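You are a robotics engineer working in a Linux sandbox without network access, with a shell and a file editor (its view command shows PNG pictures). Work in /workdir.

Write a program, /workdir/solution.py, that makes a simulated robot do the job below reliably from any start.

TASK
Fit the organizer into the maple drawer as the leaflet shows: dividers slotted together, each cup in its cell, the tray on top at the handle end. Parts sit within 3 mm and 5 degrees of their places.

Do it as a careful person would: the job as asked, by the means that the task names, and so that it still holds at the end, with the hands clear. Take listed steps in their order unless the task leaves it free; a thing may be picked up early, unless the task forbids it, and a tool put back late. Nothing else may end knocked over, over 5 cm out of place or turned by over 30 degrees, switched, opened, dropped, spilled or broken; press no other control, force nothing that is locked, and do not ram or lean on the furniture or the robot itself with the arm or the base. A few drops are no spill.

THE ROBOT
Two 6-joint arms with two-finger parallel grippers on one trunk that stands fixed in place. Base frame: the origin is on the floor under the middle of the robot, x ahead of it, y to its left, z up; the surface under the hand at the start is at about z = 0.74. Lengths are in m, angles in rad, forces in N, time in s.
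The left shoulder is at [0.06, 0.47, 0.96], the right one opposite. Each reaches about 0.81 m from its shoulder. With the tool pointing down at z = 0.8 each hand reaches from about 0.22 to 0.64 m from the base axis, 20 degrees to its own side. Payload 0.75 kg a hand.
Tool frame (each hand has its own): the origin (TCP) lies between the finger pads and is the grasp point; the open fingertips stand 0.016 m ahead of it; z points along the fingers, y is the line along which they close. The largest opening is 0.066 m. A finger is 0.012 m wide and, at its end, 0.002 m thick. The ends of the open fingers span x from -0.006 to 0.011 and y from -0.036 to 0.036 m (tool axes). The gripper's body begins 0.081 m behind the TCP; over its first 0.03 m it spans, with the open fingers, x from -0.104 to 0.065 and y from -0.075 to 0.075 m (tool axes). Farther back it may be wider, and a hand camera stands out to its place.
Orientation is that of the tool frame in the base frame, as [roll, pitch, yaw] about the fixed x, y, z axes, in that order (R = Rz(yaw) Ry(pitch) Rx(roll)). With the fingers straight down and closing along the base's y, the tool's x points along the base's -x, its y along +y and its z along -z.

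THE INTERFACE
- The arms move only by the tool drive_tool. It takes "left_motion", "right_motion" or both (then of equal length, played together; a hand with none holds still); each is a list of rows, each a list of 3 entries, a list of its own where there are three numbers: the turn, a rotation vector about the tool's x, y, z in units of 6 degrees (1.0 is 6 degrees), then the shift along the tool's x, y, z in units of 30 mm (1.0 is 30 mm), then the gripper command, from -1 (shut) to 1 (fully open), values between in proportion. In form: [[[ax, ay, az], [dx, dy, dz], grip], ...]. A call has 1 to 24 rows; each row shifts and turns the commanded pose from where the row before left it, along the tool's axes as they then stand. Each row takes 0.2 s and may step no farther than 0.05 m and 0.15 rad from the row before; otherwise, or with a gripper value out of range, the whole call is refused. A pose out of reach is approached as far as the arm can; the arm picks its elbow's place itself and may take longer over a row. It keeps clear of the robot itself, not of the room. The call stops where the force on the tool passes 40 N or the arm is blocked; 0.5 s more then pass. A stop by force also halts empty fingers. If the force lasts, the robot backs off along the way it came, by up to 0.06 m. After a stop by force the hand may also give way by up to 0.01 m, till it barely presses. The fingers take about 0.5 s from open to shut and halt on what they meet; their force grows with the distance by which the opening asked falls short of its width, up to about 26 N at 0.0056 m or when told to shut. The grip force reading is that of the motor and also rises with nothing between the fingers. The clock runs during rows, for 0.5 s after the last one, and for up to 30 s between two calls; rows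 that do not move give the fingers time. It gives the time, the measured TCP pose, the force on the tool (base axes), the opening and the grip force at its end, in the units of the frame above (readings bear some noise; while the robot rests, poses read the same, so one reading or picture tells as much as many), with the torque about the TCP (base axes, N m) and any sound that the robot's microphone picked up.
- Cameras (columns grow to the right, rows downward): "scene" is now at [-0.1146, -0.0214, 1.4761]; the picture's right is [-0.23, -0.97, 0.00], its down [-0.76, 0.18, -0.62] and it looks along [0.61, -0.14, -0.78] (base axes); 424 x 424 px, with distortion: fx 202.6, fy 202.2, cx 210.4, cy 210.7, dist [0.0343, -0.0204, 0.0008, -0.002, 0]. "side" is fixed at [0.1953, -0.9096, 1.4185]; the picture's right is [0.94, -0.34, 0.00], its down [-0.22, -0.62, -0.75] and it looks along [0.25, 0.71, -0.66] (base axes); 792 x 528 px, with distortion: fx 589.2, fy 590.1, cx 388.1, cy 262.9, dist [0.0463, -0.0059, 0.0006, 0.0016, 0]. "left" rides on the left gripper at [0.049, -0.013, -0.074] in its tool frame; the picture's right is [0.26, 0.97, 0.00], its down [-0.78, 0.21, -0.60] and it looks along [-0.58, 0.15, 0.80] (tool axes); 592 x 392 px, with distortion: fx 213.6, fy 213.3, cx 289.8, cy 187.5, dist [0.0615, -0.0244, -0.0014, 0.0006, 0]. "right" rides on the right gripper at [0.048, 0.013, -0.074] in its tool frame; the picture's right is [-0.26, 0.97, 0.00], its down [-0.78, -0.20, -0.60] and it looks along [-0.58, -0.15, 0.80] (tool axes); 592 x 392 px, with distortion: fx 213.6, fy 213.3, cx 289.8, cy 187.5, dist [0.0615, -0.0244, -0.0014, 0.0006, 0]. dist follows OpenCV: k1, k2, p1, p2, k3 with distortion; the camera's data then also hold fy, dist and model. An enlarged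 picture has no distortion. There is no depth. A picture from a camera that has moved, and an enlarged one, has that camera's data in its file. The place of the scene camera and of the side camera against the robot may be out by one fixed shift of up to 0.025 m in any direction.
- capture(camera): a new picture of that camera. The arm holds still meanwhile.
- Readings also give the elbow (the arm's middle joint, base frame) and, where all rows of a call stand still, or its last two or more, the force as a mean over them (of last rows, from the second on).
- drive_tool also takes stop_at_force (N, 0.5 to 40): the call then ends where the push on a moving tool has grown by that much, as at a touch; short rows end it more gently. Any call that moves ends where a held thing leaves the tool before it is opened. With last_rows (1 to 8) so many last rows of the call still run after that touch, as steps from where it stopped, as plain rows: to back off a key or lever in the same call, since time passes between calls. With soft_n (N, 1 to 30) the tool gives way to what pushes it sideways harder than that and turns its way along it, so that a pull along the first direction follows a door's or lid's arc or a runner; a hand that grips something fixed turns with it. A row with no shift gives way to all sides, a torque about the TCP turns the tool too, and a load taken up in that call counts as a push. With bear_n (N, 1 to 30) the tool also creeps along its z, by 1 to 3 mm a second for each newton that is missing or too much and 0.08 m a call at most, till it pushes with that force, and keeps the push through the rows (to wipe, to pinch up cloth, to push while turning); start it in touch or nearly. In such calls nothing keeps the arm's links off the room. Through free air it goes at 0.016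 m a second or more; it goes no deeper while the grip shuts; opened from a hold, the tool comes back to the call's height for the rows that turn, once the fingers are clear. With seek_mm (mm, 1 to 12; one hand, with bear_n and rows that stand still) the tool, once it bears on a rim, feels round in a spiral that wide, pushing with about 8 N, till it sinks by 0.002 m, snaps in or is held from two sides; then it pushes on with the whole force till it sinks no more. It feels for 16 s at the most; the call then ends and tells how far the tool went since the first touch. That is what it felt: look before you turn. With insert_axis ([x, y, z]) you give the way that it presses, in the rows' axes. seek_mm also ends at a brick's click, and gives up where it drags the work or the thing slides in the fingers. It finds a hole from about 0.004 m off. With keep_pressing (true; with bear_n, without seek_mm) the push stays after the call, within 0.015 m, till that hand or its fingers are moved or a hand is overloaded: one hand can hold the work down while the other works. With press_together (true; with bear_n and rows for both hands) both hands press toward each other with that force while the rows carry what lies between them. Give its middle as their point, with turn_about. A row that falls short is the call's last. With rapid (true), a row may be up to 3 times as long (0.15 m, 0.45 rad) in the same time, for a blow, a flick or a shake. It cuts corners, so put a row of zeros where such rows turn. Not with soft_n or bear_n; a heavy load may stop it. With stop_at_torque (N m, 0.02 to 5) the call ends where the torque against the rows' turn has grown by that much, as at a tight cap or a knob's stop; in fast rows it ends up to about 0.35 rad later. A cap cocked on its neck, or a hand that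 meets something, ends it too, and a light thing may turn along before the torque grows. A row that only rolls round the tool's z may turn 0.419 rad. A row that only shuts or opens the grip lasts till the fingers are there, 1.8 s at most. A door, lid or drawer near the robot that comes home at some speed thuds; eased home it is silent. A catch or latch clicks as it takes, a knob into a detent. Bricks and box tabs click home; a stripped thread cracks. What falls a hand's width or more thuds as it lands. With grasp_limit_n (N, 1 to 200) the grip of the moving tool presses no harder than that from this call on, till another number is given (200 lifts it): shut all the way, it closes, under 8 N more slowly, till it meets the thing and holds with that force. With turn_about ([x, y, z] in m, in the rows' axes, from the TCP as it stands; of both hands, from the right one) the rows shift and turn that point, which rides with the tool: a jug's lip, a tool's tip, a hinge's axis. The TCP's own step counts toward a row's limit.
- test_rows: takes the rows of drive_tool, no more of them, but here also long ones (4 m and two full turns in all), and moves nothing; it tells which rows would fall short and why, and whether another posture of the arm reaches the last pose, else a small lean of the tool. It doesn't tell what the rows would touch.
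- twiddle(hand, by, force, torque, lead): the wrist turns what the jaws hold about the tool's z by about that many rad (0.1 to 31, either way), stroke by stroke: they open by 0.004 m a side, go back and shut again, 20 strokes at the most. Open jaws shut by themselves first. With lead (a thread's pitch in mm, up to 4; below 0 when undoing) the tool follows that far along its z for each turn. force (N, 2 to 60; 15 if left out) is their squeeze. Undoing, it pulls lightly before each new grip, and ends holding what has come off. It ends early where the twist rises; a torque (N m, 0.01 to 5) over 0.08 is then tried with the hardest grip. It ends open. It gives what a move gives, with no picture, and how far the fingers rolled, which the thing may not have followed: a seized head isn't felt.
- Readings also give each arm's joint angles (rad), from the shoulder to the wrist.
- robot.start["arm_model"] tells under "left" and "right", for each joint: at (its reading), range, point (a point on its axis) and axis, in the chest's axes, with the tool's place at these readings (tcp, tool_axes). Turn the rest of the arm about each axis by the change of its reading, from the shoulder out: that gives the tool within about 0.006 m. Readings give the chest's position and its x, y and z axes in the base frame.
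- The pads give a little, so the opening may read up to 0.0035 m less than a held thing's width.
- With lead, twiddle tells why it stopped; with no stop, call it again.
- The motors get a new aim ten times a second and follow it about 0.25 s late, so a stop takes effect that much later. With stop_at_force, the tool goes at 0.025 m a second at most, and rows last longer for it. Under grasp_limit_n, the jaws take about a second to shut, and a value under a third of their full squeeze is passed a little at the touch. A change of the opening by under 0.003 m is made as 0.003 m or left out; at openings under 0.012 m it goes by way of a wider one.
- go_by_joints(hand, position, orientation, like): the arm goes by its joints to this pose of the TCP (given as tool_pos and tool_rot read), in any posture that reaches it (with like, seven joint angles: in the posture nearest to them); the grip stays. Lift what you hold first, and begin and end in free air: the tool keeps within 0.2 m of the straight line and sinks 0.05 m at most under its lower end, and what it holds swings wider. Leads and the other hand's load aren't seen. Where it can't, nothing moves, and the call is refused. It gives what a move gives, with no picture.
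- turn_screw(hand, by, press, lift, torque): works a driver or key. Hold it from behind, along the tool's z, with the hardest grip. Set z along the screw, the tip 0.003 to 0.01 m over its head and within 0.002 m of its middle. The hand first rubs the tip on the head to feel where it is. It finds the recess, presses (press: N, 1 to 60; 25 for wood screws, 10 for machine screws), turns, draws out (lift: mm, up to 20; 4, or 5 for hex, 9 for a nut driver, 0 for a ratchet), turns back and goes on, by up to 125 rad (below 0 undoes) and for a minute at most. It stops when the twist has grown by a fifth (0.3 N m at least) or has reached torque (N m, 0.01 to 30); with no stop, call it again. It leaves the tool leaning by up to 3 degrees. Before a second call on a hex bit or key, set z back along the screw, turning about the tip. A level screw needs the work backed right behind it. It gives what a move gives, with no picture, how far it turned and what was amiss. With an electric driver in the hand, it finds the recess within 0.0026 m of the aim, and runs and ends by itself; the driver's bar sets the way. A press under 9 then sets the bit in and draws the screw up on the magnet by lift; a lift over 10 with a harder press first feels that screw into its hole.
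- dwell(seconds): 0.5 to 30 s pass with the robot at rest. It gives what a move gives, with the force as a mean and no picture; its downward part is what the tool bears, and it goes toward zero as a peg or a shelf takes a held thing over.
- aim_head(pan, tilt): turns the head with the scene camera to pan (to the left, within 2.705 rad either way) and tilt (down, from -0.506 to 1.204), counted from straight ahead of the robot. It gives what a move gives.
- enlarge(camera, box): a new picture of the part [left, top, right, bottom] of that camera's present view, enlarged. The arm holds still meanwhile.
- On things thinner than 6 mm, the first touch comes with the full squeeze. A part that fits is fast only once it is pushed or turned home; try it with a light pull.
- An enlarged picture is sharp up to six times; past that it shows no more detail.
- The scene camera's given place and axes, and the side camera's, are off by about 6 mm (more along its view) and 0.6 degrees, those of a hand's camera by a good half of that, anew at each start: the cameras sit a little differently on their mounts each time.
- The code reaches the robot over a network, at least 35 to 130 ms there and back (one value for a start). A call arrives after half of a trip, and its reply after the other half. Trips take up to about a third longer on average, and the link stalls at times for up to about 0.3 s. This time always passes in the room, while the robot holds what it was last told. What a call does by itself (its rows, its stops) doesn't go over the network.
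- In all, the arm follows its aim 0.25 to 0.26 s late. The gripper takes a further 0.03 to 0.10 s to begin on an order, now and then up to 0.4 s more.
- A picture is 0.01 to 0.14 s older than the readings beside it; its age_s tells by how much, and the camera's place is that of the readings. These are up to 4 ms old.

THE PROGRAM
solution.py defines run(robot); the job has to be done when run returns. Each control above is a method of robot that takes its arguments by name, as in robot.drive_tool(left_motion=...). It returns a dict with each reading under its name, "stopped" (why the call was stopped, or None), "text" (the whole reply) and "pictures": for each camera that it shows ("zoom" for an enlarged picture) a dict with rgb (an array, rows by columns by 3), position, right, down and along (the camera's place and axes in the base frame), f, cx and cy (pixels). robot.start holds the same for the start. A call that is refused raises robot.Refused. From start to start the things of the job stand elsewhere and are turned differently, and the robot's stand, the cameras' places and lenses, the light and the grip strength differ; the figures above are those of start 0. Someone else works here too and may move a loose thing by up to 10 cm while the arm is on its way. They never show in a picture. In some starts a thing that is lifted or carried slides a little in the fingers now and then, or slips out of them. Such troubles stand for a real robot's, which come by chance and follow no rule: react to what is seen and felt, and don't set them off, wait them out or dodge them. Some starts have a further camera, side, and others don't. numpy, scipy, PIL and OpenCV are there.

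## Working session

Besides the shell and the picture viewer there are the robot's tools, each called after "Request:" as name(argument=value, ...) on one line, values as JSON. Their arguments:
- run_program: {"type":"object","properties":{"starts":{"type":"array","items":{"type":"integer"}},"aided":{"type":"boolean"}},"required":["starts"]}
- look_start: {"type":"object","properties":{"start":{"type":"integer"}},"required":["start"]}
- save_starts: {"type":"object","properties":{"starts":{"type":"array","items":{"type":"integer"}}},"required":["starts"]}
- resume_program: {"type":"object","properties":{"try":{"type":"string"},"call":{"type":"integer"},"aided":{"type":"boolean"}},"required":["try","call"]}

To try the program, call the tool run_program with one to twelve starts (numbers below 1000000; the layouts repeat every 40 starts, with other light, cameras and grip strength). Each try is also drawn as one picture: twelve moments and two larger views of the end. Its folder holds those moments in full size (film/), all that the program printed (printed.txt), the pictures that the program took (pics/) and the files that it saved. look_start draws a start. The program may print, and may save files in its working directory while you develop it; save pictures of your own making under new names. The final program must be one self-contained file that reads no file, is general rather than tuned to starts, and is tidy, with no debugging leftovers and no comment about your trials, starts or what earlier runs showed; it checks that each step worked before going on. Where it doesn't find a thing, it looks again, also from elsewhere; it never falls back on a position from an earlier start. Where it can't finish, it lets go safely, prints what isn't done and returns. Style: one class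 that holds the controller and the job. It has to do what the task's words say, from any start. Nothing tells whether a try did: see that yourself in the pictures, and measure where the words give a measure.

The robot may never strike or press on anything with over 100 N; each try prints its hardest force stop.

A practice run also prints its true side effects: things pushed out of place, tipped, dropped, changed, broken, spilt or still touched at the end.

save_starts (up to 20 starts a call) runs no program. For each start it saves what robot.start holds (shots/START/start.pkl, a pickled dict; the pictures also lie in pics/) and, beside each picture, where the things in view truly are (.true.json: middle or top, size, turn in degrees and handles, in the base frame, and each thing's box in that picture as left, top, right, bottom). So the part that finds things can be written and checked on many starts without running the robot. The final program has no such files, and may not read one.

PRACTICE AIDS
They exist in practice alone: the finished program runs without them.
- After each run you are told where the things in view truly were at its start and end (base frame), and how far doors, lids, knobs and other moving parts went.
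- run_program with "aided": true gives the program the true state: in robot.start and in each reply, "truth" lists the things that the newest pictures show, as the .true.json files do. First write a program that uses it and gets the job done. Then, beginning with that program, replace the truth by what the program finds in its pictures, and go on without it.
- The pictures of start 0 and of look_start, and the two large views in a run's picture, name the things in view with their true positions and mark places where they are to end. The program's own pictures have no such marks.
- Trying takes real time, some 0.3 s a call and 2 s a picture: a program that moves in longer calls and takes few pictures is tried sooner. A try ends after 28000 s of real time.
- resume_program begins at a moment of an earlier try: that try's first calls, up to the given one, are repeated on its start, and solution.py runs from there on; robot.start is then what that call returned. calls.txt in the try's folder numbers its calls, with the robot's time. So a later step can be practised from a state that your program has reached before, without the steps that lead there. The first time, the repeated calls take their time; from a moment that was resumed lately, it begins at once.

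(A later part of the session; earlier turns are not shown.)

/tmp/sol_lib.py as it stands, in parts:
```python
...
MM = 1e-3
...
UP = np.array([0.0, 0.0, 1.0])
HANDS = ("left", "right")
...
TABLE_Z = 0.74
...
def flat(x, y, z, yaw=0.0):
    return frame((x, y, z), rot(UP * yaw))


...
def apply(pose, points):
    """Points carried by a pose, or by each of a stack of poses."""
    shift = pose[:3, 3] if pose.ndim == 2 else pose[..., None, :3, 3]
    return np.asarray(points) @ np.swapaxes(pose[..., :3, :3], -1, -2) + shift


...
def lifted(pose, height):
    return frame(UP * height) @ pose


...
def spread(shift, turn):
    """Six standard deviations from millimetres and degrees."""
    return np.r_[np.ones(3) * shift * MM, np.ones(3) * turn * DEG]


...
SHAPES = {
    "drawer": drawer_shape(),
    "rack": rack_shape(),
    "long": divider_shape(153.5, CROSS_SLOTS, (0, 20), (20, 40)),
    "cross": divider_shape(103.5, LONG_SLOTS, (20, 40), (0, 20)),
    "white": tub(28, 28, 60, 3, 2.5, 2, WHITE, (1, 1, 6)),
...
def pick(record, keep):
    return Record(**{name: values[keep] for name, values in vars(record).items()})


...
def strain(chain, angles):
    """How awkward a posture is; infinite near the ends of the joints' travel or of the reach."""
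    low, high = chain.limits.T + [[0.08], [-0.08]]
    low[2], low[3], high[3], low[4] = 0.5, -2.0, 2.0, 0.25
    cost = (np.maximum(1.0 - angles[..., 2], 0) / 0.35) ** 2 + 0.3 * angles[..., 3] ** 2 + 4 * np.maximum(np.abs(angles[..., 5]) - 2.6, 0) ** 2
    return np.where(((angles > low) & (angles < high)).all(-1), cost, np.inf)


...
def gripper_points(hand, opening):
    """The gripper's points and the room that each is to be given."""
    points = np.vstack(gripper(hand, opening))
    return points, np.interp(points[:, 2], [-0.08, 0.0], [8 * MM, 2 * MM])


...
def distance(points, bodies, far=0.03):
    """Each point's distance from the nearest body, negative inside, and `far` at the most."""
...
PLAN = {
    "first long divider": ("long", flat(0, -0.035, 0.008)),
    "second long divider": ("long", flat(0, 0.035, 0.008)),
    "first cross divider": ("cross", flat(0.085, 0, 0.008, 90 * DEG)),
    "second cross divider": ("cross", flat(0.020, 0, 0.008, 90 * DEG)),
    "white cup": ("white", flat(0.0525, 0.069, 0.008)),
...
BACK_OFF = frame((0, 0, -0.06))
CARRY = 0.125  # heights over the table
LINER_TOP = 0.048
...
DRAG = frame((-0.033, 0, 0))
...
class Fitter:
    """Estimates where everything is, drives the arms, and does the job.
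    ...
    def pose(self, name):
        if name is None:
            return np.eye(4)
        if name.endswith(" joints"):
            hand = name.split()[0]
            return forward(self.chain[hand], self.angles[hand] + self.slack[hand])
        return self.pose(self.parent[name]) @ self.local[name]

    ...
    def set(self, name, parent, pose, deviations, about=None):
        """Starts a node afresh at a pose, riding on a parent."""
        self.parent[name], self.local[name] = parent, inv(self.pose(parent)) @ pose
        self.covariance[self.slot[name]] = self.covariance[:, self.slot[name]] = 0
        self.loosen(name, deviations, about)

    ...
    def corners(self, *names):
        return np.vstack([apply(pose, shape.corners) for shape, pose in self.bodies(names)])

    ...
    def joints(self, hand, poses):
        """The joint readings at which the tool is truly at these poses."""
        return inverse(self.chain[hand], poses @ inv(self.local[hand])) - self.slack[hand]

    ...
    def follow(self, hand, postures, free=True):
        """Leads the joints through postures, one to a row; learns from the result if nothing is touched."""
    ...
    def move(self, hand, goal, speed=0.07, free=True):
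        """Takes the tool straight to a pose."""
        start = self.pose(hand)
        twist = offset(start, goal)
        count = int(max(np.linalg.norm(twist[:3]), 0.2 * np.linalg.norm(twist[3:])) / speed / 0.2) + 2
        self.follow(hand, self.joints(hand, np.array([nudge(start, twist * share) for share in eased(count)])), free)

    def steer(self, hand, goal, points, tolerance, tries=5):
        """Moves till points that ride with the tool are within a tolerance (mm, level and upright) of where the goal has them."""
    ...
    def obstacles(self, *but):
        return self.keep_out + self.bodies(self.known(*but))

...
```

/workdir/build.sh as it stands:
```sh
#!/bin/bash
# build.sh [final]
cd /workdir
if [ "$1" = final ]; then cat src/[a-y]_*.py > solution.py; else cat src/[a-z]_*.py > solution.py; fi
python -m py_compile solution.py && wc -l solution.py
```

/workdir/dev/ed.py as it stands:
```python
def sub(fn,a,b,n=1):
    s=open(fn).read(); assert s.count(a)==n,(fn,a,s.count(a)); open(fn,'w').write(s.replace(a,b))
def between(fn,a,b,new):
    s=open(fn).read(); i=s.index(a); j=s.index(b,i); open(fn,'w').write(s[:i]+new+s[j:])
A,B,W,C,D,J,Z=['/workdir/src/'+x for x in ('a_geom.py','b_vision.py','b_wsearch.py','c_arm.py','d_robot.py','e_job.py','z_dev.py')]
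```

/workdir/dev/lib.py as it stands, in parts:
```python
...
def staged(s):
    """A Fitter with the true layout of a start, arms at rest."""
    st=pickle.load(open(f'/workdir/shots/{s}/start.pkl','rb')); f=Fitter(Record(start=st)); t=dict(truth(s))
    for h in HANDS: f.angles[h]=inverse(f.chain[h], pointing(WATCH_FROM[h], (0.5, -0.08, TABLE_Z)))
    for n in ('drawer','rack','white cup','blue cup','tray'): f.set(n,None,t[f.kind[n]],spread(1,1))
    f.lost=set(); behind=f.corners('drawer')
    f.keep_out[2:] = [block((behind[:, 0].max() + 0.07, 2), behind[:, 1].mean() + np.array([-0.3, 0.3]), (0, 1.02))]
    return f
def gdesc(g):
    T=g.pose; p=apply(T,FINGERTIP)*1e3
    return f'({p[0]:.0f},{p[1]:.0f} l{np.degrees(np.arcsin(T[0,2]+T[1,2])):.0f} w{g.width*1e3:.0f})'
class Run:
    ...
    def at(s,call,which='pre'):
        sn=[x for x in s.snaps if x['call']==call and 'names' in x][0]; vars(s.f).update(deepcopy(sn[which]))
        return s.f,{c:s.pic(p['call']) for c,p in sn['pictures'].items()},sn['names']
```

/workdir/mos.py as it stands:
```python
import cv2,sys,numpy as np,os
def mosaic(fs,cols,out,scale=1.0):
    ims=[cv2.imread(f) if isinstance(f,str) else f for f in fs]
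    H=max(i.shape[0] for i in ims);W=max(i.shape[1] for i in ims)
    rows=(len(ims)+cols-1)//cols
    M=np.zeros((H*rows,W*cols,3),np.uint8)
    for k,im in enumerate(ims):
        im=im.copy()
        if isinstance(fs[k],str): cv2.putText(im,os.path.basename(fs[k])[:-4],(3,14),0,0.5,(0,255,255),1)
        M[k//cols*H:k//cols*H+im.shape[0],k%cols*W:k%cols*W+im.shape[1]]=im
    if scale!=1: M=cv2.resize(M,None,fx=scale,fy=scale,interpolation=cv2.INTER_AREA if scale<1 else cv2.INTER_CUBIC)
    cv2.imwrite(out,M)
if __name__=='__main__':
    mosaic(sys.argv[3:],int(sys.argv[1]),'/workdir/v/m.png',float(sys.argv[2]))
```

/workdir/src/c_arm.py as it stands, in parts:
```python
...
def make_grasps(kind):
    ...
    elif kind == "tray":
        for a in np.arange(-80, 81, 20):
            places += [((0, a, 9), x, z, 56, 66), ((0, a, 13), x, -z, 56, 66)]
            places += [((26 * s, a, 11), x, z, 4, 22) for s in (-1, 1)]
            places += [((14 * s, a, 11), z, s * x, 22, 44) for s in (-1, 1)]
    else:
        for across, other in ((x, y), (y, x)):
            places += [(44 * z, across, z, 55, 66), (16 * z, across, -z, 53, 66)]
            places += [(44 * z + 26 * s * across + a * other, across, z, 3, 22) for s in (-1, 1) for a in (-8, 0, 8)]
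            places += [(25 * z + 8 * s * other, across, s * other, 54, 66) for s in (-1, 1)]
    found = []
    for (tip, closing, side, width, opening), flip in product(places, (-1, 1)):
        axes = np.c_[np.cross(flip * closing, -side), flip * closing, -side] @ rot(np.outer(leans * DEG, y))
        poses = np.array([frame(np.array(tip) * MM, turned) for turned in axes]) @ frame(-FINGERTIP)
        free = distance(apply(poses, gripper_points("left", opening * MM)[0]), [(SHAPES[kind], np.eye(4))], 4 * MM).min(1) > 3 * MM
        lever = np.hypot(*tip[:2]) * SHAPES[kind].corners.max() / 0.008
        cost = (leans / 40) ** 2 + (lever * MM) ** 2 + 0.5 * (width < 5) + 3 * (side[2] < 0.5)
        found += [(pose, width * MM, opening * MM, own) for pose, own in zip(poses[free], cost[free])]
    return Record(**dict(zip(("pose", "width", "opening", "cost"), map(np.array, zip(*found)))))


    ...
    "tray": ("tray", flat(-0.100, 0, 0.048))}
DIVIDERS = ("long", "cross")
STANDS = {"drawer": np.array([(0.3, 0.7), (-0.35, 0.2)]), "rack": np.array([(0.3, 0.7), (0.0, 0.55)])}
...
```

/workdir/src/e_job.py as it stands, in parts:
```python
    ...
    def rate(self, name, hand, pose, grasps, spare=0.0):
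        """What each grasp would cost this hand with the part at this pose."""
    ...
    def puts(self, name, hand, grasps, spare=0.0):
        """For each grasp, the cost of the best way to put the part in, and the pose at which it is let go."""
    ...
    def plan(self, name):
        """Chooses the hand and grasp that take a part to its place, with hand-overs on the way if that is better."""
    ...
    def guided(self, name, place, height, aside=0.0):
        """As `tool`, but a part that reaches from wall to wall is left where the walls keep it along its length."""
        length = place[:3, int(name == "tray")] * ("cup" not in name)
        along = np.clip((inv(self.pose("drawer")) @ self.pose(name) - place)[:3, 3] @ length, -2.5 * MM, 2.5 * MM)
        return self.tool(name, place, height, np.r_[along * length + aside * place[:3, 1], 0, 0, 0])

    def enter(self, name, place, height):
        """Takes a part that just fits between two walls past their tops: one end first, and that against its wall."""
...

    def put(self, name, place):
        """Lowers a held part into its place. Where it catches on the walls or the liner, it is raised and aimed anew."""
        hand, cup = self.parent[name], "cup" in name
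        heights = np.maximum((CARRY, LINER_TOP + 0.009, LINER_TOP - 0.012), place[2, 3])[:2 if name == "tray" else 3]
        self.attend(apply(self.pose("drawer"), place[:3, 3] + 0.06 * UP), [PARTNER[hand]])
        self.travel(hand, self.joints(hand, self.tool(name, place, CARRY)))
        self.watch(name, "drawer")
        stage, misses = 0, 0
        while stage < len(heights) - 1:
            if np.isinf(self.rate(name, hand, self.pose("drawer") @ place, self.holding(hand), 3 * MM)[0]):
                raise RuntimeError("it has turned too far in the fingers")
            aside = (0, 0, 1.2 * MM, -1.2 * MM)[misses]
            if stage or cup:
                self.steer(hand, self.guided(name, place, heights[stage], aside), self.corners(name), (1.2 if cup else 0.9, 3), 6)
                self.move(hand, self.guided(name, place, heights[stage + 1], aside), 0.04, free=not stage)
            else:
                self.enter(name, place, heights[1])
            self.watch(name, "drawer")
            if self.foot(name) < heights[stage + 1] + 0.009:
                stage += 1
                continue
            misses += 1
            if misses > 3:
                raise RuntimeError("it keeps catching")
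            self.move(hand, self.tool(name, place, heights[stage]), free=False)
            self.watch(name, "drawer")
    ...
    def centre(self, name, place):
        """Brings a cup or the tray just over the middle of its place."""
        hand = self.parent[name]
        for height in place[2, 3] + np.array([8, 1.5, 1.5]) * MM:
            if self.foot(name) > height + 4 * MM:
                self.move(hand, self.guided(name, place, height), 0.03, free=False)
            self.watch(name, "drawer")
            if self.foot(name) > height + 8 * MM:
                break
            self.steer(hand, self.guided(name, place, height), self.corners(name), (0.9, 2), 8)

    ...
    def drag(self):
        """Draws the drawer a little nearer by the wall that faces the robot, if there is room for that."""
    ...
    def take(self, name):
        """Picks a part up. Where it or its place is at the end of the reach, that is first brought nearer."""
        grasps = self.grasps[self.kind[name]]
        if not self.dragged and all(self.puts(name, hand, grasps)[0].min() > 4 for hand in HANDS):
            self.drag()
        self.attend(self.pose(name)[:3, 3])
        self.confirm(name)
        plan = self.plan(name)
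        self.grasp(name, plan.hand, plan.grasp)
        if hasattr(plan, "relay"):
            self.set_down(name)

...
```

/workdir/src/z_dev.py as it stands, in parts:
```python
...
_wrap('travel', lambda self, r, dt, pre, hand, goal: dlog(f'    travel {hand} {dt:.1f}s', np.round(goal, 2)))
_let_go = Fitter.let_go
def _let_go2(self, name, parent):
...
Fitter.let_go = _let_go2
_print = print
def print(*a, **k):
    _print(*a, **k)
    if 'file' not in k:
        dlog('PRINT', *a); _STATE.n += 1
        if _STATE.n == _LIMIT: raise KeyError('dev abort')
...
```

View /workdir/runs/019_start101/film.png

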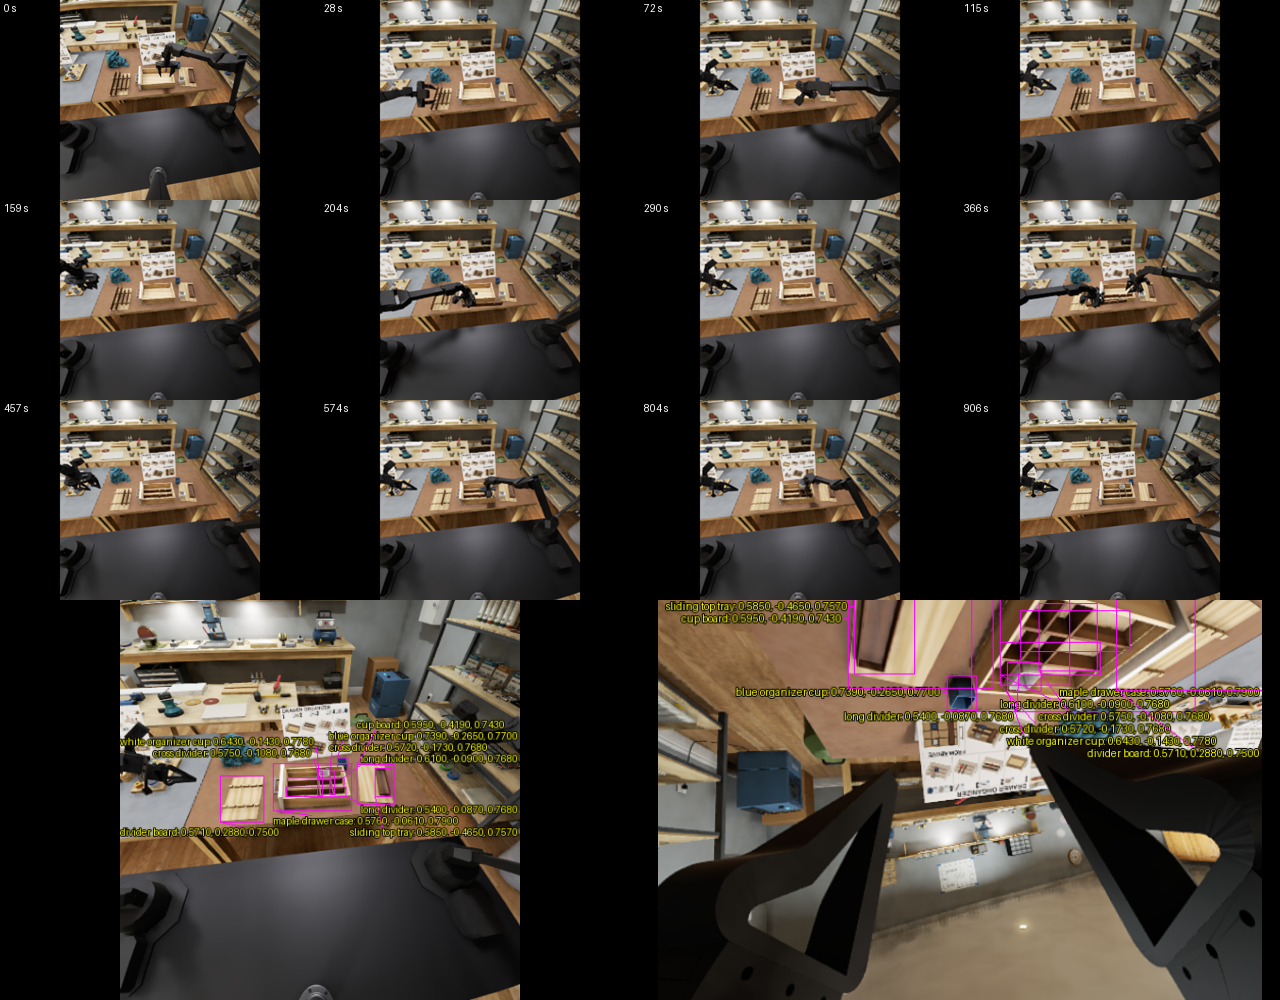

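```bash
cd /workdir; cat > dev/t43.py <<'EOF'
from lib import *
R=Run('019_start101'); f,pics,names=R.at(525,'post'); name='blue cup'; g=f.grasps['blue']; pose=f.pose(name); hand='right'
tools=pose@g.pose
stops=np.array([tools, tools @ BACK_OFF, lifted(tools, TABLE_Z + CARRY - pose[2, 3])])
q=f.joints(hand,stops); st=strain(f.chain[hand],q)
print(f.keep_out[2][0].low,f.keep_out[2][0].high,f.chain[hand].limits.T, f.slack[hand])
for k in np.argsort(-q[0,:,2])[:400]:
    pts,room=gripper_points(hand,g.opening[k]); P=apply(tools[k],pts)
    gaps=[(distance(P,[o],.014)-room).min()*1e3 for o in f.obstacles(name)[:4]]
    if q[0,k,2]>.3 and q[0,k,5]>-9 and tools[k][0,0]<0: print(gdesc(pick(g,k)),np.round(tools[k][:3,2],2),np.round(q[:,k,2],2),np.round(q[0,k,3:],1),np.round(st[:,k],1),np.round(gaps))
EOF
cd dev; python t43.py | head -50; cd ..; for s in 98 101 85 118; do echo == $s; grep ' [wb]c:' runs/019_start$s/dev.txt | grep ' D:' | sed 's/look.*slr//; s/ D:.*rel/ rel/; s/ sd .*vs/ vs/' | tr -s ' ' | awk '{split($0,a,"rel"); gsub(/[\[\]]/," ",a[2]); split(a[2],b," "); if (b[3]<4) print}'; done
```

```text
[[ 0.798 -0.358  0.   ]] [[2.    0.242 1.02 ]] [[-3.054 -1.815  0.035 -3.054 -1.833 -3.054]
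 [ 3.054  1.222  3.107  3.054  2.199  3.054]] [-0.026 -0.003  0.005  0.077 -0.02  -0.032]
(0,8 l-75 w54) [ 0.96 -0.1  -0.26] [1.13 1.45 1.25] [-2.3  0.7  2.5] [inf inf inf] [-16.   6.   6. -11.]
(0,8 l-70 w54) [ 0.94 -0.1  -0.34] [1.13 1.45 1.22] [-2.1  0.6  2.4] [inf inf  1.] [ -6.   6.   6. -11.]
(0,8 l-80 w54) [ 0.98 -0.1  -0.17] [1.12 1.44 1.27] [-2.4  0.8  2.6] [inf inf inf] [-26.   6.   6. -10.]
(0,8 l-65 w54) [ 0.9  -0.09 -0.42] [1.11 1.43 1.17] [-1.9  0.5  2.2] [1.1 inf 0.7] [  4.   6.   6. -11.]
(0,8 l-85 w54) [ 0.99 -0.1  -0.08] [1.1  1.41 1.28] [-2.4  0.9  2.6] [inf inf inf] [-36.   6.   6. -12.]
(0,8 l-60 w54) [ 0.86 -0.09 -0.5 ] [1.07 1.39 1.11] [-1.7  0.5  1.9] [0.8 1.  0.5] [  6.   6.   6. -11.]
(0,8 l-90 w54) [ 0.99 -0.1   0.  ] [1.03 1.35 1.26] [-2.5  1.  -0.4] [inf inf inf] [-102.    6.    6.  -11.]
(0,8 l-55 w54) [ 0.82 -0.08 -0.57] [1.02 1.33 1.03] [-1.4  0.5  1.6] [0.6 0.7 0.3] [  6.   6.   6. -11.]
(0,8 l-85 w54) [ 0.99 -0.1   0.09] [0.96 1.28 1.24] [-2.5  1.  -0.4] [inf inf inf] [-113.    6.    6.  -12.]
(0,8 l-50 w54) [ 0.76 -0.08 -0.64] [0.94 1.26 0.93] [-1.   0.5  1.3] [0.4 0.4 0.2] [  6.   6.   6. -11.]
(0,0 l-50 w55) [ 0.76 -0.08 -0.64] [0.89 1.22 0.84] [-1.   0.5  1.2] [0.4 0.4 0.4] [  6.   6.   6. -10.]
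(0,8 l-80 w54) [ 0.98 -0.1   0.18] [0.87 1.19 1.2 ] [-2.6  1.1 -0.4] [inf inf inf] [-124.    6.    6.  -12.]
(0,8 l-45 w54) [ 0.71 -0.07 -0.7 ] [0.85 1.17 0.8 ] [-0.8  0.6  1. ] [0.4 0.2 0.4] [  6.   6.   6. -10.]
(0,0 l-45 w55) [ 0.71 -0.07 -0.7 ] [0.78 1.12 0.68] [-0.7  0.6  0.9] [0.5 0.2 0.9] [ 6.  6.  6. -9.]
(0,8 l-75 w54) [ 0.96 -0.1   0.26] [0.75 1.08 1.14] [-2.6  1.1 -0.4] [inf inf inf] [-133.    6.    6.  -10.]
(0,8 l-40 w54) [ 0.64 -0.07 -0.76] [0.72 1.05 0.62] [-0.6  0.7  0.8] [inf 0.1 1.3] [  6.   6.   6. -10.]
(0,0 l-40 w55) [ 0.64 -0.07 -0.76] [0.63 0.99 0.4 ] [-0.5  0.8  0.8] [inf 0.1 inf] [ 6.  6.  6. -7.]
(0,8 l-70 w54) [ 0.93 -0.1   0.35] [0.56 0.93 1.07] [-2.7  1.2 -0.4] [inf inf inf] [-142.    6.    6.  -11.]
(-26,-8 l-35 w3) [ 0.57 -0.06 -0.82] [0.45 0.87 0.19] [-0.4  0.9  0.6] [inf 0.2 inf] [6. 6. 6. 4.]
(0,0 l-35 w55) [ 0.57 -0.06 -0.82] [0.31 0.82 0.19] [-0.4  1.   0.6] [inf 0.3 inf] [6. 6. 6. 2.]
== 98
[492] wc:100/91/78 rel [ 0.9 2.3 -0.2 0. -0.5 -0.1] vs truth [-1 3 0] tilt 1
[496] wc:75/91/80 rel [ 0.3 0.2 1. 0.1 -0.2 0.2] vs truth [-2 3 -1] tilt 0
[499] wc:75/91/77 rel [ 0.5 0. 0.9 0.2 -0.2 0.2] vs truth [-1 3 0] tilt 0
[503] wc:67/91/78 rel [ 2.1 -0.5 -0.4 0.1 -0.6 0.3] vs truth [-1 3 0] tilt 0
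[507] wc:62/89/76 rel [ 1.2 -0. -0.4 0.1 -0.1 0.2] vs truth [-2 2 0] tilt 0
[511] wc:50/89/75 rel [ 1.7 -0.2 -0.5 0. -0.3 0.4] vs truth [-2 2 0] tilt 0
[518] wc:97/96/100 rel [ 1.4 0.2 -0.4 0.1 -0.3 0.1] vs truth [-2 2 0] tilt 0
[565] bc:100/91/83 rel [ 1.4 0.7 0.1 0.8 -0.5 0.3] vs truth [-1 4 1] tilt 0
[569] bc:100/90/80 rel [-0.3 1.2 0.1 0.2 0.2 0.1] vs truth [-1 3 1] tilt 1
[574] bc:100/87/80 rel [-0.3 -0.5 1.5 -0.4 -0. -0.1] vs truth [-1 3 0] tilt 1
[578] bc:100/76/87 rel [ 0.1 0.1 -0.2 1. 0.3 -0.7] vs truth [-1 3 0] tilt 0
[582] bc:100/75/71 rel [-0.5 -0.4 -0.1 0.9 0.1 -0.4] vs truth [-2 3 1] tilt 0
[586] bc:100/70/82 rel [-0. 0.3 0. 1.4 0.1 -0.3] vs truth [-1 3 1] tilt 0
[593] bc:91/97/100 rel [-0.1 -1. -0.4 0.2 0. 0.2] vs truth [-1 4 0] tilt 0
[656] wc:97/100/88 rel [ 1.2 0.2 -0.5 0.1 -0.1 0.6] vs truth [-2 2 0] tilt 0
[656] bc:92/98/85 rel [-0.4 -0.9 -0.6 0.2 0.1 0.2] vs truth [-1 4 0] tilt 0
== 101
[474] wc:100/75/86 rel [ 0.1 -1.2 1.6 -0. -0.1 -0. ] vs truth [3 3 0] tilt 1
[481] wc:100/75/83 rel [-0.8 -0.3 2.5 -0. 0.2 -0.3] vs truth [ 3 3 -1] tilt 1
[485] wc:33/75/95 rel [ 0. -0.5 0. -0.7 -0.5 0.4] vs truth [2 3 0] tilt 0
[489] wc:75/100/83 rel [-0.7 -0.7 0.1 -0.2 -0.2 -0.1] vs truth [2 2 0] tilt 0
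[493] wc:75/50/92 rel [-0.8 -1.5 -0.2 -1. -0.1 -0.3] vs truth [2 3 0] tilt 0
[500] wc:82/67/83 rel [-1.3 -0.7 -0.6 0. 0. -0.2] vs truth [ 2 2 -1] tilt 0
== 85
[375] wc:50/56/71 rel [ 1.2 2.1 0.2 0.7 -0.1 0. ] vs truth [-2 -1 0] tilt 1
[382] wc:75/65/82 rel [ 1.1 -0.9 0.1 -0.2 -0.1 0.2] vs truth [-3 0 -1] tilt 0
[386] wc:100/78/88 rel [ 0.5 -0.2 0.8 0.3 0.2 0. ] vs truth [-3 -1 0] tilt 0
[390] wc:67/70/81 rel [ 0.8 -1.4 -0.4 -0.5 -0.6 0.6] vs truth [-3 0 -1] tilt 0
[394] wc:60/68/87 rel [ 0.2 -1. 0.7 -0.2 -0.4 0.4] vs truth [-3 0 -1] tilt 0
[398] wc:40/66/88 rel [-0.5 -0.8 -0.5 -0.5 -0. 0.5] vs truth [-3 0 -1] tilt 0
[405] wc:97/62/73 rel [ 0. -0.1 0.1 -0.1 -0.3 1.1] vs truth [-3 -1 0] tilt 0
[476] bc:100/98/67 rel [ 1.1 -1.4 2.4 -0.4 -0.7 0.1] vs truth [-3 0 -1] tilt 1
[483] bc:100/90/62 rel [ 0.9 -1.7 2.1 -0.3 -0.5 -0.2] vs truth [-3 -1 -1] tilt 1
[494] bc:100/92/44 rel [ 0.6 -2. 3.1 -0.1 0.2 -0.1] vs truth [-3 -1 0] tilt 1
[498] bc:100/94/38 rel [ 0.1 -2.4 0.5 -0.9 0.4 0.1] vs truth [-3 -1 0] tilt 0
[502] bc:40/86/45 rel [ 0.1 -5.7 -0.7 -3.3 0.8 -0.9] vs truth [-3 -2 -1] tilt 0
[506] bc:100/84/62 rel [ 1. -3.2 0.1 -0.9 -0.1 -0.1] vs truth [-4 -1 0] tilt 0
[513] bc:100/91/62 rel [ 1.1 -2.6 -0.3 -0.1 -0.1 0.2] vs truth [-3 -1 -1] tilt 0
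[516] D:92/96/83 fld:100/96/94 sld:96/85/72 fcd:83/92/94 scd:81/93/97 wc:97/97/67 bc:100/91/62 = 0.89 [799, 801] inn [-0. 0.1 -0. 0. 0. 0. ] vs truth [-3 0 0] tilt 0
[522] D:87/89/76 fld:93/76/94 sld:89/95/75 fcd:58/42/94 scd:81/90/97 wc:97/91/50 bc:88/95/75 = 0.83 [593, 595] inn [ 0. 0.1 -0. 0. 0. 0. ] vs truth [-3 0 0] tilt 0
[526] D:87/87/76 fld:90/74/94 sld:91/97/76 fcd:71/43/81 scd:78/95/98 wc:95/86/67 bc:100/91/78 = 0.82 [571, 569] inn [-0. -0.1 0. 0. 0. 0. ] vs truth [-3 0 0] tilt 0
[530] D:87/78/76 fld:86/70/81 sld:84/96/72 fcd:69/100/79 scd:81/97/98 wc:92/96/80 bc:80/94/57 = 0.79 [546, 547] inn [ 0. -0. 0. 0. 0. -0.] vs truth [-3 0 0] tilt 0
[557] bc:80/94/0 rel [-0.3 -1.3 1.2 -0.4 0. 0. ] vs truth [-3 1 0] tilt 2
[568] bc:80/95/0 rel [-1.8 -1.7 3. -0.3 0.4 -0. ] vs truth [-3 0 0] tilt 2
[574] bc:71/97/0 rel [-0.6 -0.8 1.1 -0.3 0.1 -0.1] vs truth [-3 0 0] tilt 2
[578] bc:100/96/83 rel [-0.4 -0.9 -0. 0.4 -0.6 -0.3] vs truth [-2 0 -1] tilt 0
[582] bc:80/95/0 rel [-0.1 -0.6 0.2 0.9 -0.2 -0. ] vs truth [-3 0 0] tilt 0
[586] bc:83/94/56 rel [-0.5 -0.6 0.1 1. 0.2 -0.3] vs truth [-3 1 0] tilt 0
[593] bc:100/91/67 rel [-0.5 -1.3 -0.1 0. 0. -0.4] vs truth [-3 1 -1] tilt 0
[692] wc:94/68/86 rel [-0. 0.1 0.2 -0. -0.2 0.6] vs truth [-4 -1 0] tilt 0
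[692] bc:92/95/62 rel [-0.4 -1.3 -0.1 0.1 -0. -1. ] vs truth [-3 0 -1] tilt 0
== 118
[469] wc:75/80/79 rel [ 0.1 -1.5 1.1 -0.8 0.1 -0.2] vs truth [-7 2 0] tilt 1
[476] wc:50/100/85 rel [ 1.2 0.2 1.4 0.3 -0.3 -0.2] vs truth [-6 2 -1] tilt 1
[480] wc:100/100/93 rel [ 0.1 -0.3 -0.3 -0.1 0.6 0.2] vs truth [-6 2 0] tilt 0
[484] wc:100/100/89 rel [-1.3 -0.1 -0.1 -0.6 0.7 0.5] vs truth [-7 2 0] tilt 0
[488] wc:33/100/90 rel [-2.5 -2.5 0.3 -3.4 1.9 0.4] vs truth [-7 3 0] tilt 0
[495] wc:80/100/87 rel [-0.5 0.9 -0.6 0. 0.1 0.5] vs truth [-6 2 -1] tilt 0
[543] bc:93/71/88 rel [-1.8 1. 0.9 0.4 0.4 0. ] vs truth [-5 1 0] tilt 1
[547] bc:77/71/92 rel [-2.2 1.6 1.4 1. 0.6 0.3] vs truth [-7 1 0] tilt 1
[554] bc:100/71/91 rel [-0.7 -1.2 1.7 -0.6 0. 0.1] vs truth [-6 1 -1] tilt 1
[558] bc:56/67/83 rel [-0.7 -0.5 -0.3 0.2 0.3 0.2] vs truth [-6 1 -1] tilt 0
[562] bc:53/78/88 rel [-0.1 -0.5 0.4 0.3 0.5 0.6] vs truth [-6 1 0] tilt 0
[566] bc:54/82/84 rel [ 0.1 -1. -0.2 0. 0.6 0.2] vs truth [-6 1 0] tilt 0
[574] bc:100/94/94 rel [ 0.9 -1. -0.2 0.1 0. 0.4] vs truth [-6 2 -1] tilt 0
[667] wc:91/75/88 rel [-0.6 0.7 -0.6 -0. 0. 0.1] vs truth [-6 2 -1] tilt 0
[667] bc:100/94/94 rel [ 0.8 -0.9 -0.2 0.1 0.1 0.6] vs truth [-6 1 -1] tilt 0
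```

```bash
cd /workdir; cat dev/t34.py; cat > dev/t44.py <<'EOF'
# how often a moved cup or tray can't be picked
from lib import *
rng=np.random.default_rng(0); bad=Counter(); N=Counter()
for s in range(40):
    f=staged(s)
    for n in list(PLAN)[:4]: f.set(n,'drawer',f.pose('drawer')@PLAN[n][1],spread(1,1))
    for n in ('white cup','blue cup','tray'):
        P=f.pose(n); g=f.grasps[f.kind[n]]; k=0
        for _ in range(40):
            a=rng.uniform(0,7); r=rng.uniform(.04,.1); Q=flat(P[0,3]+r*np.cos(a),P[1,3]+r*np.sin(a),TABLE_Z+.003,np.arctan2(P[1,0],P[0,0])+rng.uniform(-.3,.3))
            if distance(apply(Q,SHAPES[f.kind[n]].points[::8])+.01*UP,f.obstacles(n)[2:]).min()<.012 or Q[0,3]<.3: continue
            f.set(n,None,Q,spread(1,1)); N[n]+=1; k+=1
            ok=lambda: np.isfinite(f.rate(n,'right',Q,g).min()) or np.isfinite(f.rate(n,'left',Q,g).min())
            if not ok():
                D=f.local['drawer']; f.local['drawer']=DRAG@D; o=ok(); f.local['drawer']=D
                bad[n,o]+=1
                print(s,n,np.round(Q[:2,3],3),'yaw',round(np.degrees(np.arctan2(Q[1,0],Q[0,0]))%90),'gap',round(1e3*distance(apply(Q,SHAPES[f.kind[n]].points[::8])+.01*UP,f.obstacles(n)[2:],.1).min()),'drag helps' if o else '',flush=True)
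            if k==4: break
        f.set(n,'drawer',f.pose('drawer')@PLAN[n][1],spread(1,1))
print(N,bad)
EOF
cd dev; time python t44.py
```

```text
from lib import *
ONLY=os.environ.get('ONLY','')
for s in map(int,sys.argv[1:]):
    f=staged(s); t0=time.time(); out=[]
    def g(name,hand,grasp): out.append(f'DRAG {hand[0]}{gdesc(grasp)}'); f.grip[hand]=grasp; f.set('drawer',None,DRAG@f.pose('drawer'),spread(1,1))
    f.attend=f.confirm=f.move=f.jaws=f.survey=lambda *a,**k: None; f.grasp=g
    for n in PLAN:
        o=''
        if ONLY and not any(w in n for w in ONLY.split()): f.set(n,'drawer',f.pose('drawer')@PLAN[n][1],spread(1,1)); continue
        if not f.dragged and all(f.puts(n, hand, f.grasps[f.kind[n]])[0].min() > 4 for hand in HANDS):
            f.drag(); f.lost=set()
            if not f.dragged: out.append('NODRAG')
        try:
            p=f.plan(n); o=f'{p.cost:.0f}'+p.hand[0]; k=0
            if hasattr(p,'relay'): raise KeyError
            while p.meeting is not None and k<4:
                k+=1; h=PARTNER[p.hand]; f.set(n,h,f.pose(h)@inv(p.second.pose),spread(1,1)); f.grip[h]=p.second; o+='>'
                f.set_down=lambda n: None
                p=f.plan(n)
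            o+='LOOP' if p.meeting is not None else '^' if p.place[2,3]>PLAN[n][1][2,3]+.01 else ''
        except KeyError: o+='RELAY'
        except RuntimeError: o+='NONE'
        out.append(o); f.lost=set()
        f.set(n,'drawer',f.pose('drawer')@PLAN[n][1],spread(1,1))
    print(s,f'{time.time()-t0:.0f}s',' '.join(out),flush=True)
6 blue cup [ 0.716 -0.43 ] yaw 65 gap 29 
Counter({'blue cup': 160, 'tray': 160, 'white cup': 159}) Counter({('blue cup', np.False_): 1})
real	2m20.347s
user	2m18.184s
sys	0m2.083s
```

```bash
cd /workdir; awk '/^\[476\]/,/^\[494\]/' runs/019_start85/dev.txt | cut -c1-200 | sed 's/look.*inn/inn/; s/ sd .*//'; echo; awk '/PUT \[.second long/,/INSTALL \[.first cross/' runs/019_start98/dev.txt | grep -v ' mv \|travel\|jaws' | sed 's/look.*slr//; s/ D:.*inn/ inn/; s/ sd .*vs/ vs/' | tr -s ' ' | cut -c1-170
```

```text
[476]   inn [ 0.5 -0.2 -0.2 -0.2 -0.5 -0.1]  rel [ 1.1 -1.4  2.4 -0.4 -0.7  0.1]
[477]     mv l n2 d1.2 err [ 0.3 -1.1  2. ] q [ 1 -1 -5  0  3  5] w 0.0017
[478]     mv l n2 d2.3 err [-1.   0.2 -1.2] q [ 0 -1  6  2 -4 -5] w 0.0017
[479]     mv l n2 d1.6 err [ 0.5 -0.7  2.4] q [  1   2 -12   1  12  -2] w 0.0017
[480]     mv l n2 d2.5 err [0.3 0.4 0.1] q [ 0 -2  4 -6 -4  2] w 0.0017
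[483]   inn [ 0.3 -0.   0.1 -0.2 -0.3 -0.1]  rel [ 0.9 -1.7  2.1 -0.3 -0.5 -0.2]
[484]     mv l n2 d1.5 err [-0.4 -0.9  0.4] q [ 0 -3  5  3 -7 -3] w 0.0017
[485]     mv l n2 d1.0 err [ 1.  -0.4 -0.1] q [ 1  5 -9 -5  5  2] w 0.0017
[486]     mv l n2 d1.1 err [-1.7  0.  -0. ] q [ 1 -4  6  5  0 -7] w 0.0017
[487]     mv l n2 d1.7 err [ 0.6 -0.4  1.8] q [ 0 -2 -1 -1  0 -2] w 0.0017
[488]     mv l n2 d1.9 err [-0.5  0.5 -1.3] q [ 0 -1  7 -1 -5 10] w 0.0017
[489]     mv l n2 d1.5 err [ 0.2 -0.8  0.9] q [ 0  0 -4  2  1  2] w 0.0017
[490]     mv l n2 d1.2 err [ 0.8 -0.9  1.1] q [ 0  1 -4  0  0  2] w 0.0017
[491]     mv l n2 d1.6 err [ 0.4 -0.4  1.1] q [ 0  0 -3  1  2 -3] w 0.0017
[494]   inn [-0.3  0.1  0.1  0.1  0.3 -0. ]  rel [ 0.6 -2.   3.1 -0.1  0.2 -0.1]

[157] PUT ['second long divider'] t=311.7
[162] sld:71/85/83 inn [-0.9 -0.4 0.2 0.2 0.2 0. ] rel [ 0.1 0.2 116.1 0.4 0.2 -0.1] vs truth [-1 2 0] tilt 0
[162] ENTER ['second long divider'] t=319.1
[172] sld:91/85/79 inn [ 0. 0. -0.2 -0.2 0.4 -0.3] rel [-0.5 -1.3 49.4 -0.2 0.5 -0. ] vs truth [-1 2 -1] tilt 0
[182] sld:95/85/69 inn [ 0.6 0.3 -0.3 0.6 -1.3 -0.1] rel [-0.3 -2.6 39.1 0.3 -0.3 -0.3] vs truth [-1 2 0] tilt 1
[186] sld:93/86/78 inn [-0.1 -0.2 0.1 -0.2 -0.1 0.1] rel [-0.5 -1.6 48.2 0.1 -0. 0.1] vs truth [-1 2 0] tilt 0
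[196] sld:91/87/67 inn [-0.9 -0. 0.7 -0.1 2.5 0.2] rel [-0.8 -1.1 31.7 -0.4 2.6 0.1] vs truth [-1 2 -1] tilt 2
[200] sld:93/84/73 inn [ 0.1 -0. -0. -0.1 -0.1 -0.1] rel [-0.3 -0.1 48. -0. 0.3 0.1] vs truth [-2 3 0] tilt 0
[210] sld:93/85/71 inn [-0.8 0. 0.7 -0.1 2.6 -0.1] rel [-1. 0.4 35.1 -0.5 3. -0.2] vs truth [-1 2 0] tilt 3
[214] sld:92/82/82 inn [-0.1 -0.1 -0.1 -0.1 0.4 0.1] rel [-0.6 0.3 48.2 -0. 0.6 0. ] vs truth [-1 2 0] tilt 0
[224] sld:92/82/78 inn [ 0.6 0.2 -0.1 0.2 -0.9 -0.2] rel [-0.3 -4.7 39.8 -0.3 -0.1 -0.1] vs truth [-1 2 0] tilt 0
[224] PRINT second long divider: it keeps catching
[224] INSTALL ['second long divider'] t=404.1
[225] PLAN second long divider 0.0s cost 0.2 left tip [ 9. 0. 17.] z [-0.28 -0. -0.96] w 0 z 0.008
[225] PUT ['second long divider'] t=408.6
[229] sld:69/82/81 inn [ 0.1 -0.2 -0.1 -0.1 0.2 0.2] rel [ -5.4 3.1 118.1 0.3 1. -0.3] vs truth [-1 2 0] tilt 1
[229] ENTER ['second long divider'] t=410.4
[238] sld:96/84/82 inn [-0.6 0. 0.2 -0.1 0.8 -0.1] rel [-0.3 -0.6 50. 0.2 0.9 0.1] vs truth [-1 2 0] tilt 1
[248] sld:86/80/75 inn [-1.5 0.1 1. -0. 2.1 0.1] rel [-1.7 -0.8 32.2 -0.2 2.1 0.2] vs truth [-1 0 0] tilt 2
[252] sld:95/80/82 inn [ 0.7 -0.1 -0.2 -0.1 0.3 -0. ] rel [-0.5 0.2 49.9 0.1 0.6 -0.1] vs truth [-1 2 0] tilt 1
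[262] sld:93/77/76 inn [-0.8 0.1 0.4 0.1 2.8 0.1] rel [-0.8 -1.7 32.8 -0. 2.8 0.4] vs truth [-1 2 0] tilt 3
[266] sld:94/71/81 inn [-0.5 -0.1 0.2 -0.1 0.8 0. ] rel [-0.6 -1.8 48.3 -0.3 0.8 0.3] vs truth [-1 2 0] tilt 1
[266] PRINT second long divider: it has turned too far in the fingers
[266] INSTALL ['second long divider'] t=460.4
[267] PLAN second long divider 1.5s cost 9.8 left tip [10. 0. 16.] z [-0.16 0. -0.99] w 0 > tip [-90. 0. 17.] z [ 0.26 0. -0.97] w 6 at [0.44 0.05 0.9 ]
[267] HAND_OVER ['second long divider'] t=464.8
[271] sld:91/95/62 = 0.81 [65, 65] inn [ 0.2 -0. 0.5 0.1 -0. 0.1] vs truth [-2 2 0] tilt 16
[271] GRASP ['second long divider', 'right'] t=471.0
[277] sld:92/96/87 = 0.91 [80, 80] inn [ 0. 0.1 -0.4 0.1 -0.3 0. ] vs truth [-2 2 -1] tilt 16
[281] sld:88/95/82 = 0.87 [74, 77] inn [-0.1 -0. -0.2 0. 0.2 -0.1] vs truth [-2 2 0] tilt 16
[285] sld:86/91/82 = 0.86 [74, 77] inn [ 0.1 -0. 0.2 -0. -0. 0. ] vs truth [-2 2 0] tilt 16
[291] PLAN second long divider 0.0s cost 0.0 right tip [-91. -0. 16.] z [ 0.25 0. -0.97] w 0 z 0.008
[291] PUT ['second long divider'] t=503.2
[295] sld:69/89/79 inn [-0.1 0.3 -0.4 0.4 0.4 0.1] rel [ -0.4 -1.9 116.6 0.4 0.4 -0.2] vs truth [-1 2 0] tilt 0
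[295] ENTER ['second long divider'] t=505.7
[304] sld:94/88/77 inn [-0.6 -0.2 -0.3 0.1 0.2 -0.1] rel [-1.1 0.2 48. -0.2 0.1 0.1] vs truth [-1 2 0] tilt 1
[308] sld:88/90/78 inn [-0.1 0.1 0.2 -0. 0.1 0. ] rel [-1. -0.4 28.3 -0.5 -0. -0.1] vs truth [-1 2 0] tilt 1
[312] sld:95/87/79 inn [ 0.5 0.3 -0. 0.1 -0. 0.2] rel [-0.8 -0.3 19.3 -0.2 0. -0. ] vs truth [-1 2 0] tilt 0
[316] sld:94/86/74 inn [-0.2 0.2 -0.1 0. 0.1 0.1] rel [-1. -0.3 10. -0.3 0. -0. ] vs truth [-1 2 0] tilt 0
[320] sld:92/70/74 inn [ 0.1 0.3 -0.4 0.2 0. 0.1] rel [-0.8 -0.3 0.1 0. 0.1 -0. ] vs truth [-1 2 0] tilt 0
[320] LET_GO ['second long divider', 'drawer'] t=536.5
[325] INSPECT ['second long divider'] t=553.2
[328] sld:97/94/93 inn [ 0.2 4. 0.1 6.1 0.4 -0.3] rel [-0.5 3.6 0.2 6.1 0.4 -0.3] vs truth [-3 3 0] tilt 0
[328] INSTALL ['first cross divider'] t=553.2
```

```bash
cd /workdir; cat > /tmp/e.py <<'EOF'
import sys; sys.path.insert(0,'/workdir/dev')
from ed import *
between(Z,"_let_go = Fitter.let_go","_print = print","")
sub(C,'''            places += [(44 * z + 26 * s * across''','''            places += [(50 * z + a * other, across, z, 56, 66) for a in (-12, 0, 12)]
            places += [(44 * z + 26 * s * across''')
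sub(C,'''+ 0.5 * (width < 5) + 3 * (side[2] < 0.5)''','''+ 0.5 * (width < 5) + 3 * (side[2] < 0.5) + 1.5 * (kind in CUPS and tip[2] > 48)''')
sub(C,'''DIVIDERS = ("long", "cross")''','''DIVIDERS, CUPS = ("long", "cross"), ("white", "blue")''')
sub(J,'''    def put(self, name, place):''','''    def feel(self, name, place, top, bottom):
        """Lowers a part while swaying it sideways, so that it finds the gap that it has missed."""
        hand, shares = self.parent[name], np.linspace(0, 1, 37)[1:]
        heights = np.interp(shares, [0, 0.1, 0.9, 1], [top, LINER_TOP + 2 * MM, LINER_TOP - 7 * MM, bottom])
        sways = np.interp(shares, [0, 0.2, 0.8, 1], [2, 3, 3, 1]) * MM * np.sin(8 * np.pi * shares)
        self.follow(hand, self.joints(hand, np.array([self.guided(name, place, *row) for row in zip(heights, sways)])), free=False)

    def put(self, name, place):''')
sub(J,'''            aside = (0, 0, 1.2 * MM, -1.2 * MM)[misses]
            if stage or cup:
                self.steer(hand, self.guided(name, place, heights[stage], aside), self.corners(name), (1.2 if cup else 0.9, 3), 6)
                self.move(hand, self.guided(name, place, heights[stage + 1], aside), 0.04, free=not stage)
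            else:
                self.enter(name, place, heights[1])
''','''            if not stage and not cup:
                self.enter(name, place, heights[1])
            else:
                self.steer(hand, self.guided(name, place, heights[stage]), self.corners(name), (1.2 if cup else 0.9, 3), 6)
                if stage and misses:
                    self.feel(name, place, *heights[1:])
                else:
                    self.move(hand, self.guided(name, place, heights[stage + 1]), 0.04, free=not stage)
''')
sub(J,'''np.array([8, 1.5, 1.5]) * MM''','''np.array([8, 1.5, 0.8]) * MM''')
sub(J,'''        """Picks a part up. Where it or its place is at the end of the reach, that is first brought nearer."""
        grasps = self.grasps[self.kind[name]]
        if not self.dragged and all(self.puts(name, hand, grasps)[0].min() > 4 for hand in HANDS):
            self.drag()
''','''        """Picks a part up. Where it or its place is hard to reach, the drawer or the part is first brought nearer."""
        grasps = self.grasps[self.kind[name]]
        if not self.dragged and (all(self.puts(name, hand, grasps)[0].min() > 4 for hand in HANDS)
                                 or all(np.isinf(self.rate(name, hand, self.pose(name), grasps).min()) for hand in HANDS)):
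            self.drag()
''')
EOF
python /tmp/e.py; ./build.sh; cd dev; cat > /tmp/t.py <<'EOF'
import sys; sys.path.insert(0,'/workdir/dev')
from lib import *
R=Run('019_start101'); f,pics,names=R.at(525,'post'); print(len(f.grasps['blue'].cost))
p=f.plan('blue cup'); print(p.cost,gdesc(p.grasp),hasattr(p,'relay'))
EOF
python /tmp/t.py; (python t34.py $(seq 0 2 38) > /tmp/a.txt & python t34.py $(seq 1 2 39) > /tmp/b.txt; wait); sort -n /tmp/a.txt /tmp/b.txt
```

```text
1715 solution.py
828
Still running in the background as job /tmp/bash_jobs.1000/aa88b247c341 (pid 7348).Traceback (most recent call last):
  File "/tmp/t.py", line 4, in <module>
    p=f.plan('blue cup'); print(p.cost,gdesc(p.grasp),hasattr(p,'relay'))
  File "/tmp/sol_lib.py", line 1275, in plan
    raise RuntimeError("no way to carry it")
RuntimeError: no way to carry it
```

```bash
cat /tmp/bash_jobs.1000/aa88b247c341/stdout; cd /workdir/dev; python t43.py | grep 'w56' | head -24
```

```text
1715 solution.py
828
0 49s 5l> 2l 4l> 4l> 1r 2r 0r
1 66s 5l> 5l> 4l> 4l> 1r 3r 0r
2 34s 5l> 6l> 4l> 4l> 3r 2r 5r>
3 47s 5l> 5l> 4l> 4l> 2r 1r 1r
4 36s 0l 1l 4l> 3l 1r 1r 1r
5 42s 1l 0l 0l 0l 3r 9r> 0r
6 45s 2l 5l> 4l> 4l> 2r 1r 1r
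7 33s 16l>> 7l> 1l 4l> 2r 4r 0r
8 39s 1l 4l 4l> 4l> 2r 1r 1r
9 62s 5l> 5l> 4l> 4l> 1r 1r 0r
10 47s 0l 3l 5l> 5l> 2r 1r 1r
11 31s 5l> 6l> 4l> 4l> 2r 2r 2r
12 41s 2l 5l> 4l> 4l> 2r 1r 1r
13 44s 5l> 5l> 4l> 4l> 2r 1r 1r
14 45s 2l 0l DRAG l(-171,0 l0 w18) 10l^ 1l 9r> 3r 1r
15 28s 8l> 6l> 2l 4l> 2r DRAG r(-20,108 l5 w8) 3r 0r
16 51s 5l> 5l> 4l> 4l> 1r 2r 1r
17 32s 5l> 5l> 4l> 4l> 2r 2r 2r
18 31s 5l> 0l 0l 1l 2r 4r 0r
19 38s 5l> 5l> 4l> 4l> 2r 1r 1r
20 46s 5l> 5l> 4l> 4l> 2r 1r 1r
21 28s 5l> 6l> 4l> 4l> 2r 4r 6r>
22 30s 5l> 5l> 4l> 4l> 2r 1r 1r
23 34s 0l 3l 5l> 5l> 2r 1r 2r
24 23s 0l 1l 4l> 3l 2r 1r 3r
25 54s 5l> 5l> 4l> 4l> 1r 1r 0r
26 39s 5l> 5l> 4l> 4l> 1r 1r 1r
27 39s 5l> 5l> 4l> 4l> 2r 1r 1r
28 58s 5l> 5l> 4l> 4l> 1r 1r 0r
29 69s 5l> 5l> 4l> 4l> 1r 1r 0r
30 54s 2l 5l> 4l> 5l> 1r 1r 1r
31 27s 0l 3l 0l 1l 1r 2r 1r
32 40s 5l> 5l> 4l> 4l> 2r 2r 2r
33 25s 5l> DRAG r(-20,-108 l-10 w8) 7l> 4l> 4l> 2r 2r 1r
34 24s 1l 5l> 0l 1l 1r 2r 2r
35 44s 1l 7l> 5l> 5l> 1r 1r 1r
36 26s 1l DRAG l(-20,-108 l20 w8) 3l 4l> 4l> 2r 1r 2r
37 61s 5l> 5l> 1l 4l> 1r 1r 0r
38 28s 5l> DRAG r(-20,-108 l-15 w8) 5l> 4l> 4l> 2r 2r 3r
39 49s 1l 5l> 4l> 4l> 2r 1r 1r
(0,12 l-50 w56) [ 0.76 -0.08 -0.64] [0.99 1.28 0.93] [-1.   0.5  1.3] [0.3 0.4 0.2] [  6.   6.   6. -11.]
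(0,0 l-50 w56) [ 0.76 -0.08 -0.64] [0.9  1.22 0.83] [-0.9  0.5  1.2] [0.4 0.4 0.4] [  6.   6.   6. -10.]
(0,12 l-45 w56) [ 0.71 -0.07 -0.7 ] [0.9  1.19 0.79] [-0.8  0.6  1. ] [0.3 0.2 0.5] [ 6.  6.  6. -9.]
(0,-12 l-50 w56) [ 0.76 -0.08 -0.64] [0.79 1.15 0.7 ] [-0.9  0.6  1.1] [0.6 0.3 0.8] [ 6.  6.  6. -9.]
(0,0 l-45 w56) [ 0.71 -0.07 -0.7 ] [0.79 1.11 0.66] [-0.7  0.6  0.9] [0.5 0.2 1. ] [ 6.  6.  6. -8.]
(0,12 l-40 w56) [ 0.64 -0.07 -0.76] [0.77 1.07 0.6 ] [-0.6  0.7  0.8] [0.5 0.1 1.4] [ 6.  6.  6. -1.]
(0,-12 l-45 w56) [ 0.71 -0.07 -0.7 ] [0.65 1.03 0.48] [-0.6  0.7  0.9] [inf 0.2 inf] [ 6.  6.  6. -7.]
(0,0 l-40 w56) [ 0.64 -0.07 -0.76] [0.63 0.98 0.36] [-0.5  0.8  0.8] [inf 0.1 inf] [ 6.  6.  6. -1.]
(0,12 l-35 w56) [ 0.57 -0.06 -0.82] [0.59 0.92 0.19] [-0.4  0.9  0.7] [inf 0.1 inf] [6. 6. 6. 6.]
(0,-12 l-40 w56) [ 0.64 -0.07 -0.76] [0.42 0.89 0.19] [-0.5  0.9  0.7] [inf 0.2 inf] [ 6.  6.  6. -1.]
(0,0 l-35 w56) [ 0.57 -0.06 -0.82] [0.31 0.81 0.19] [-0.4  1.   0.6] [inf 0.3 inf] [6. 6. 6. 6.]
```

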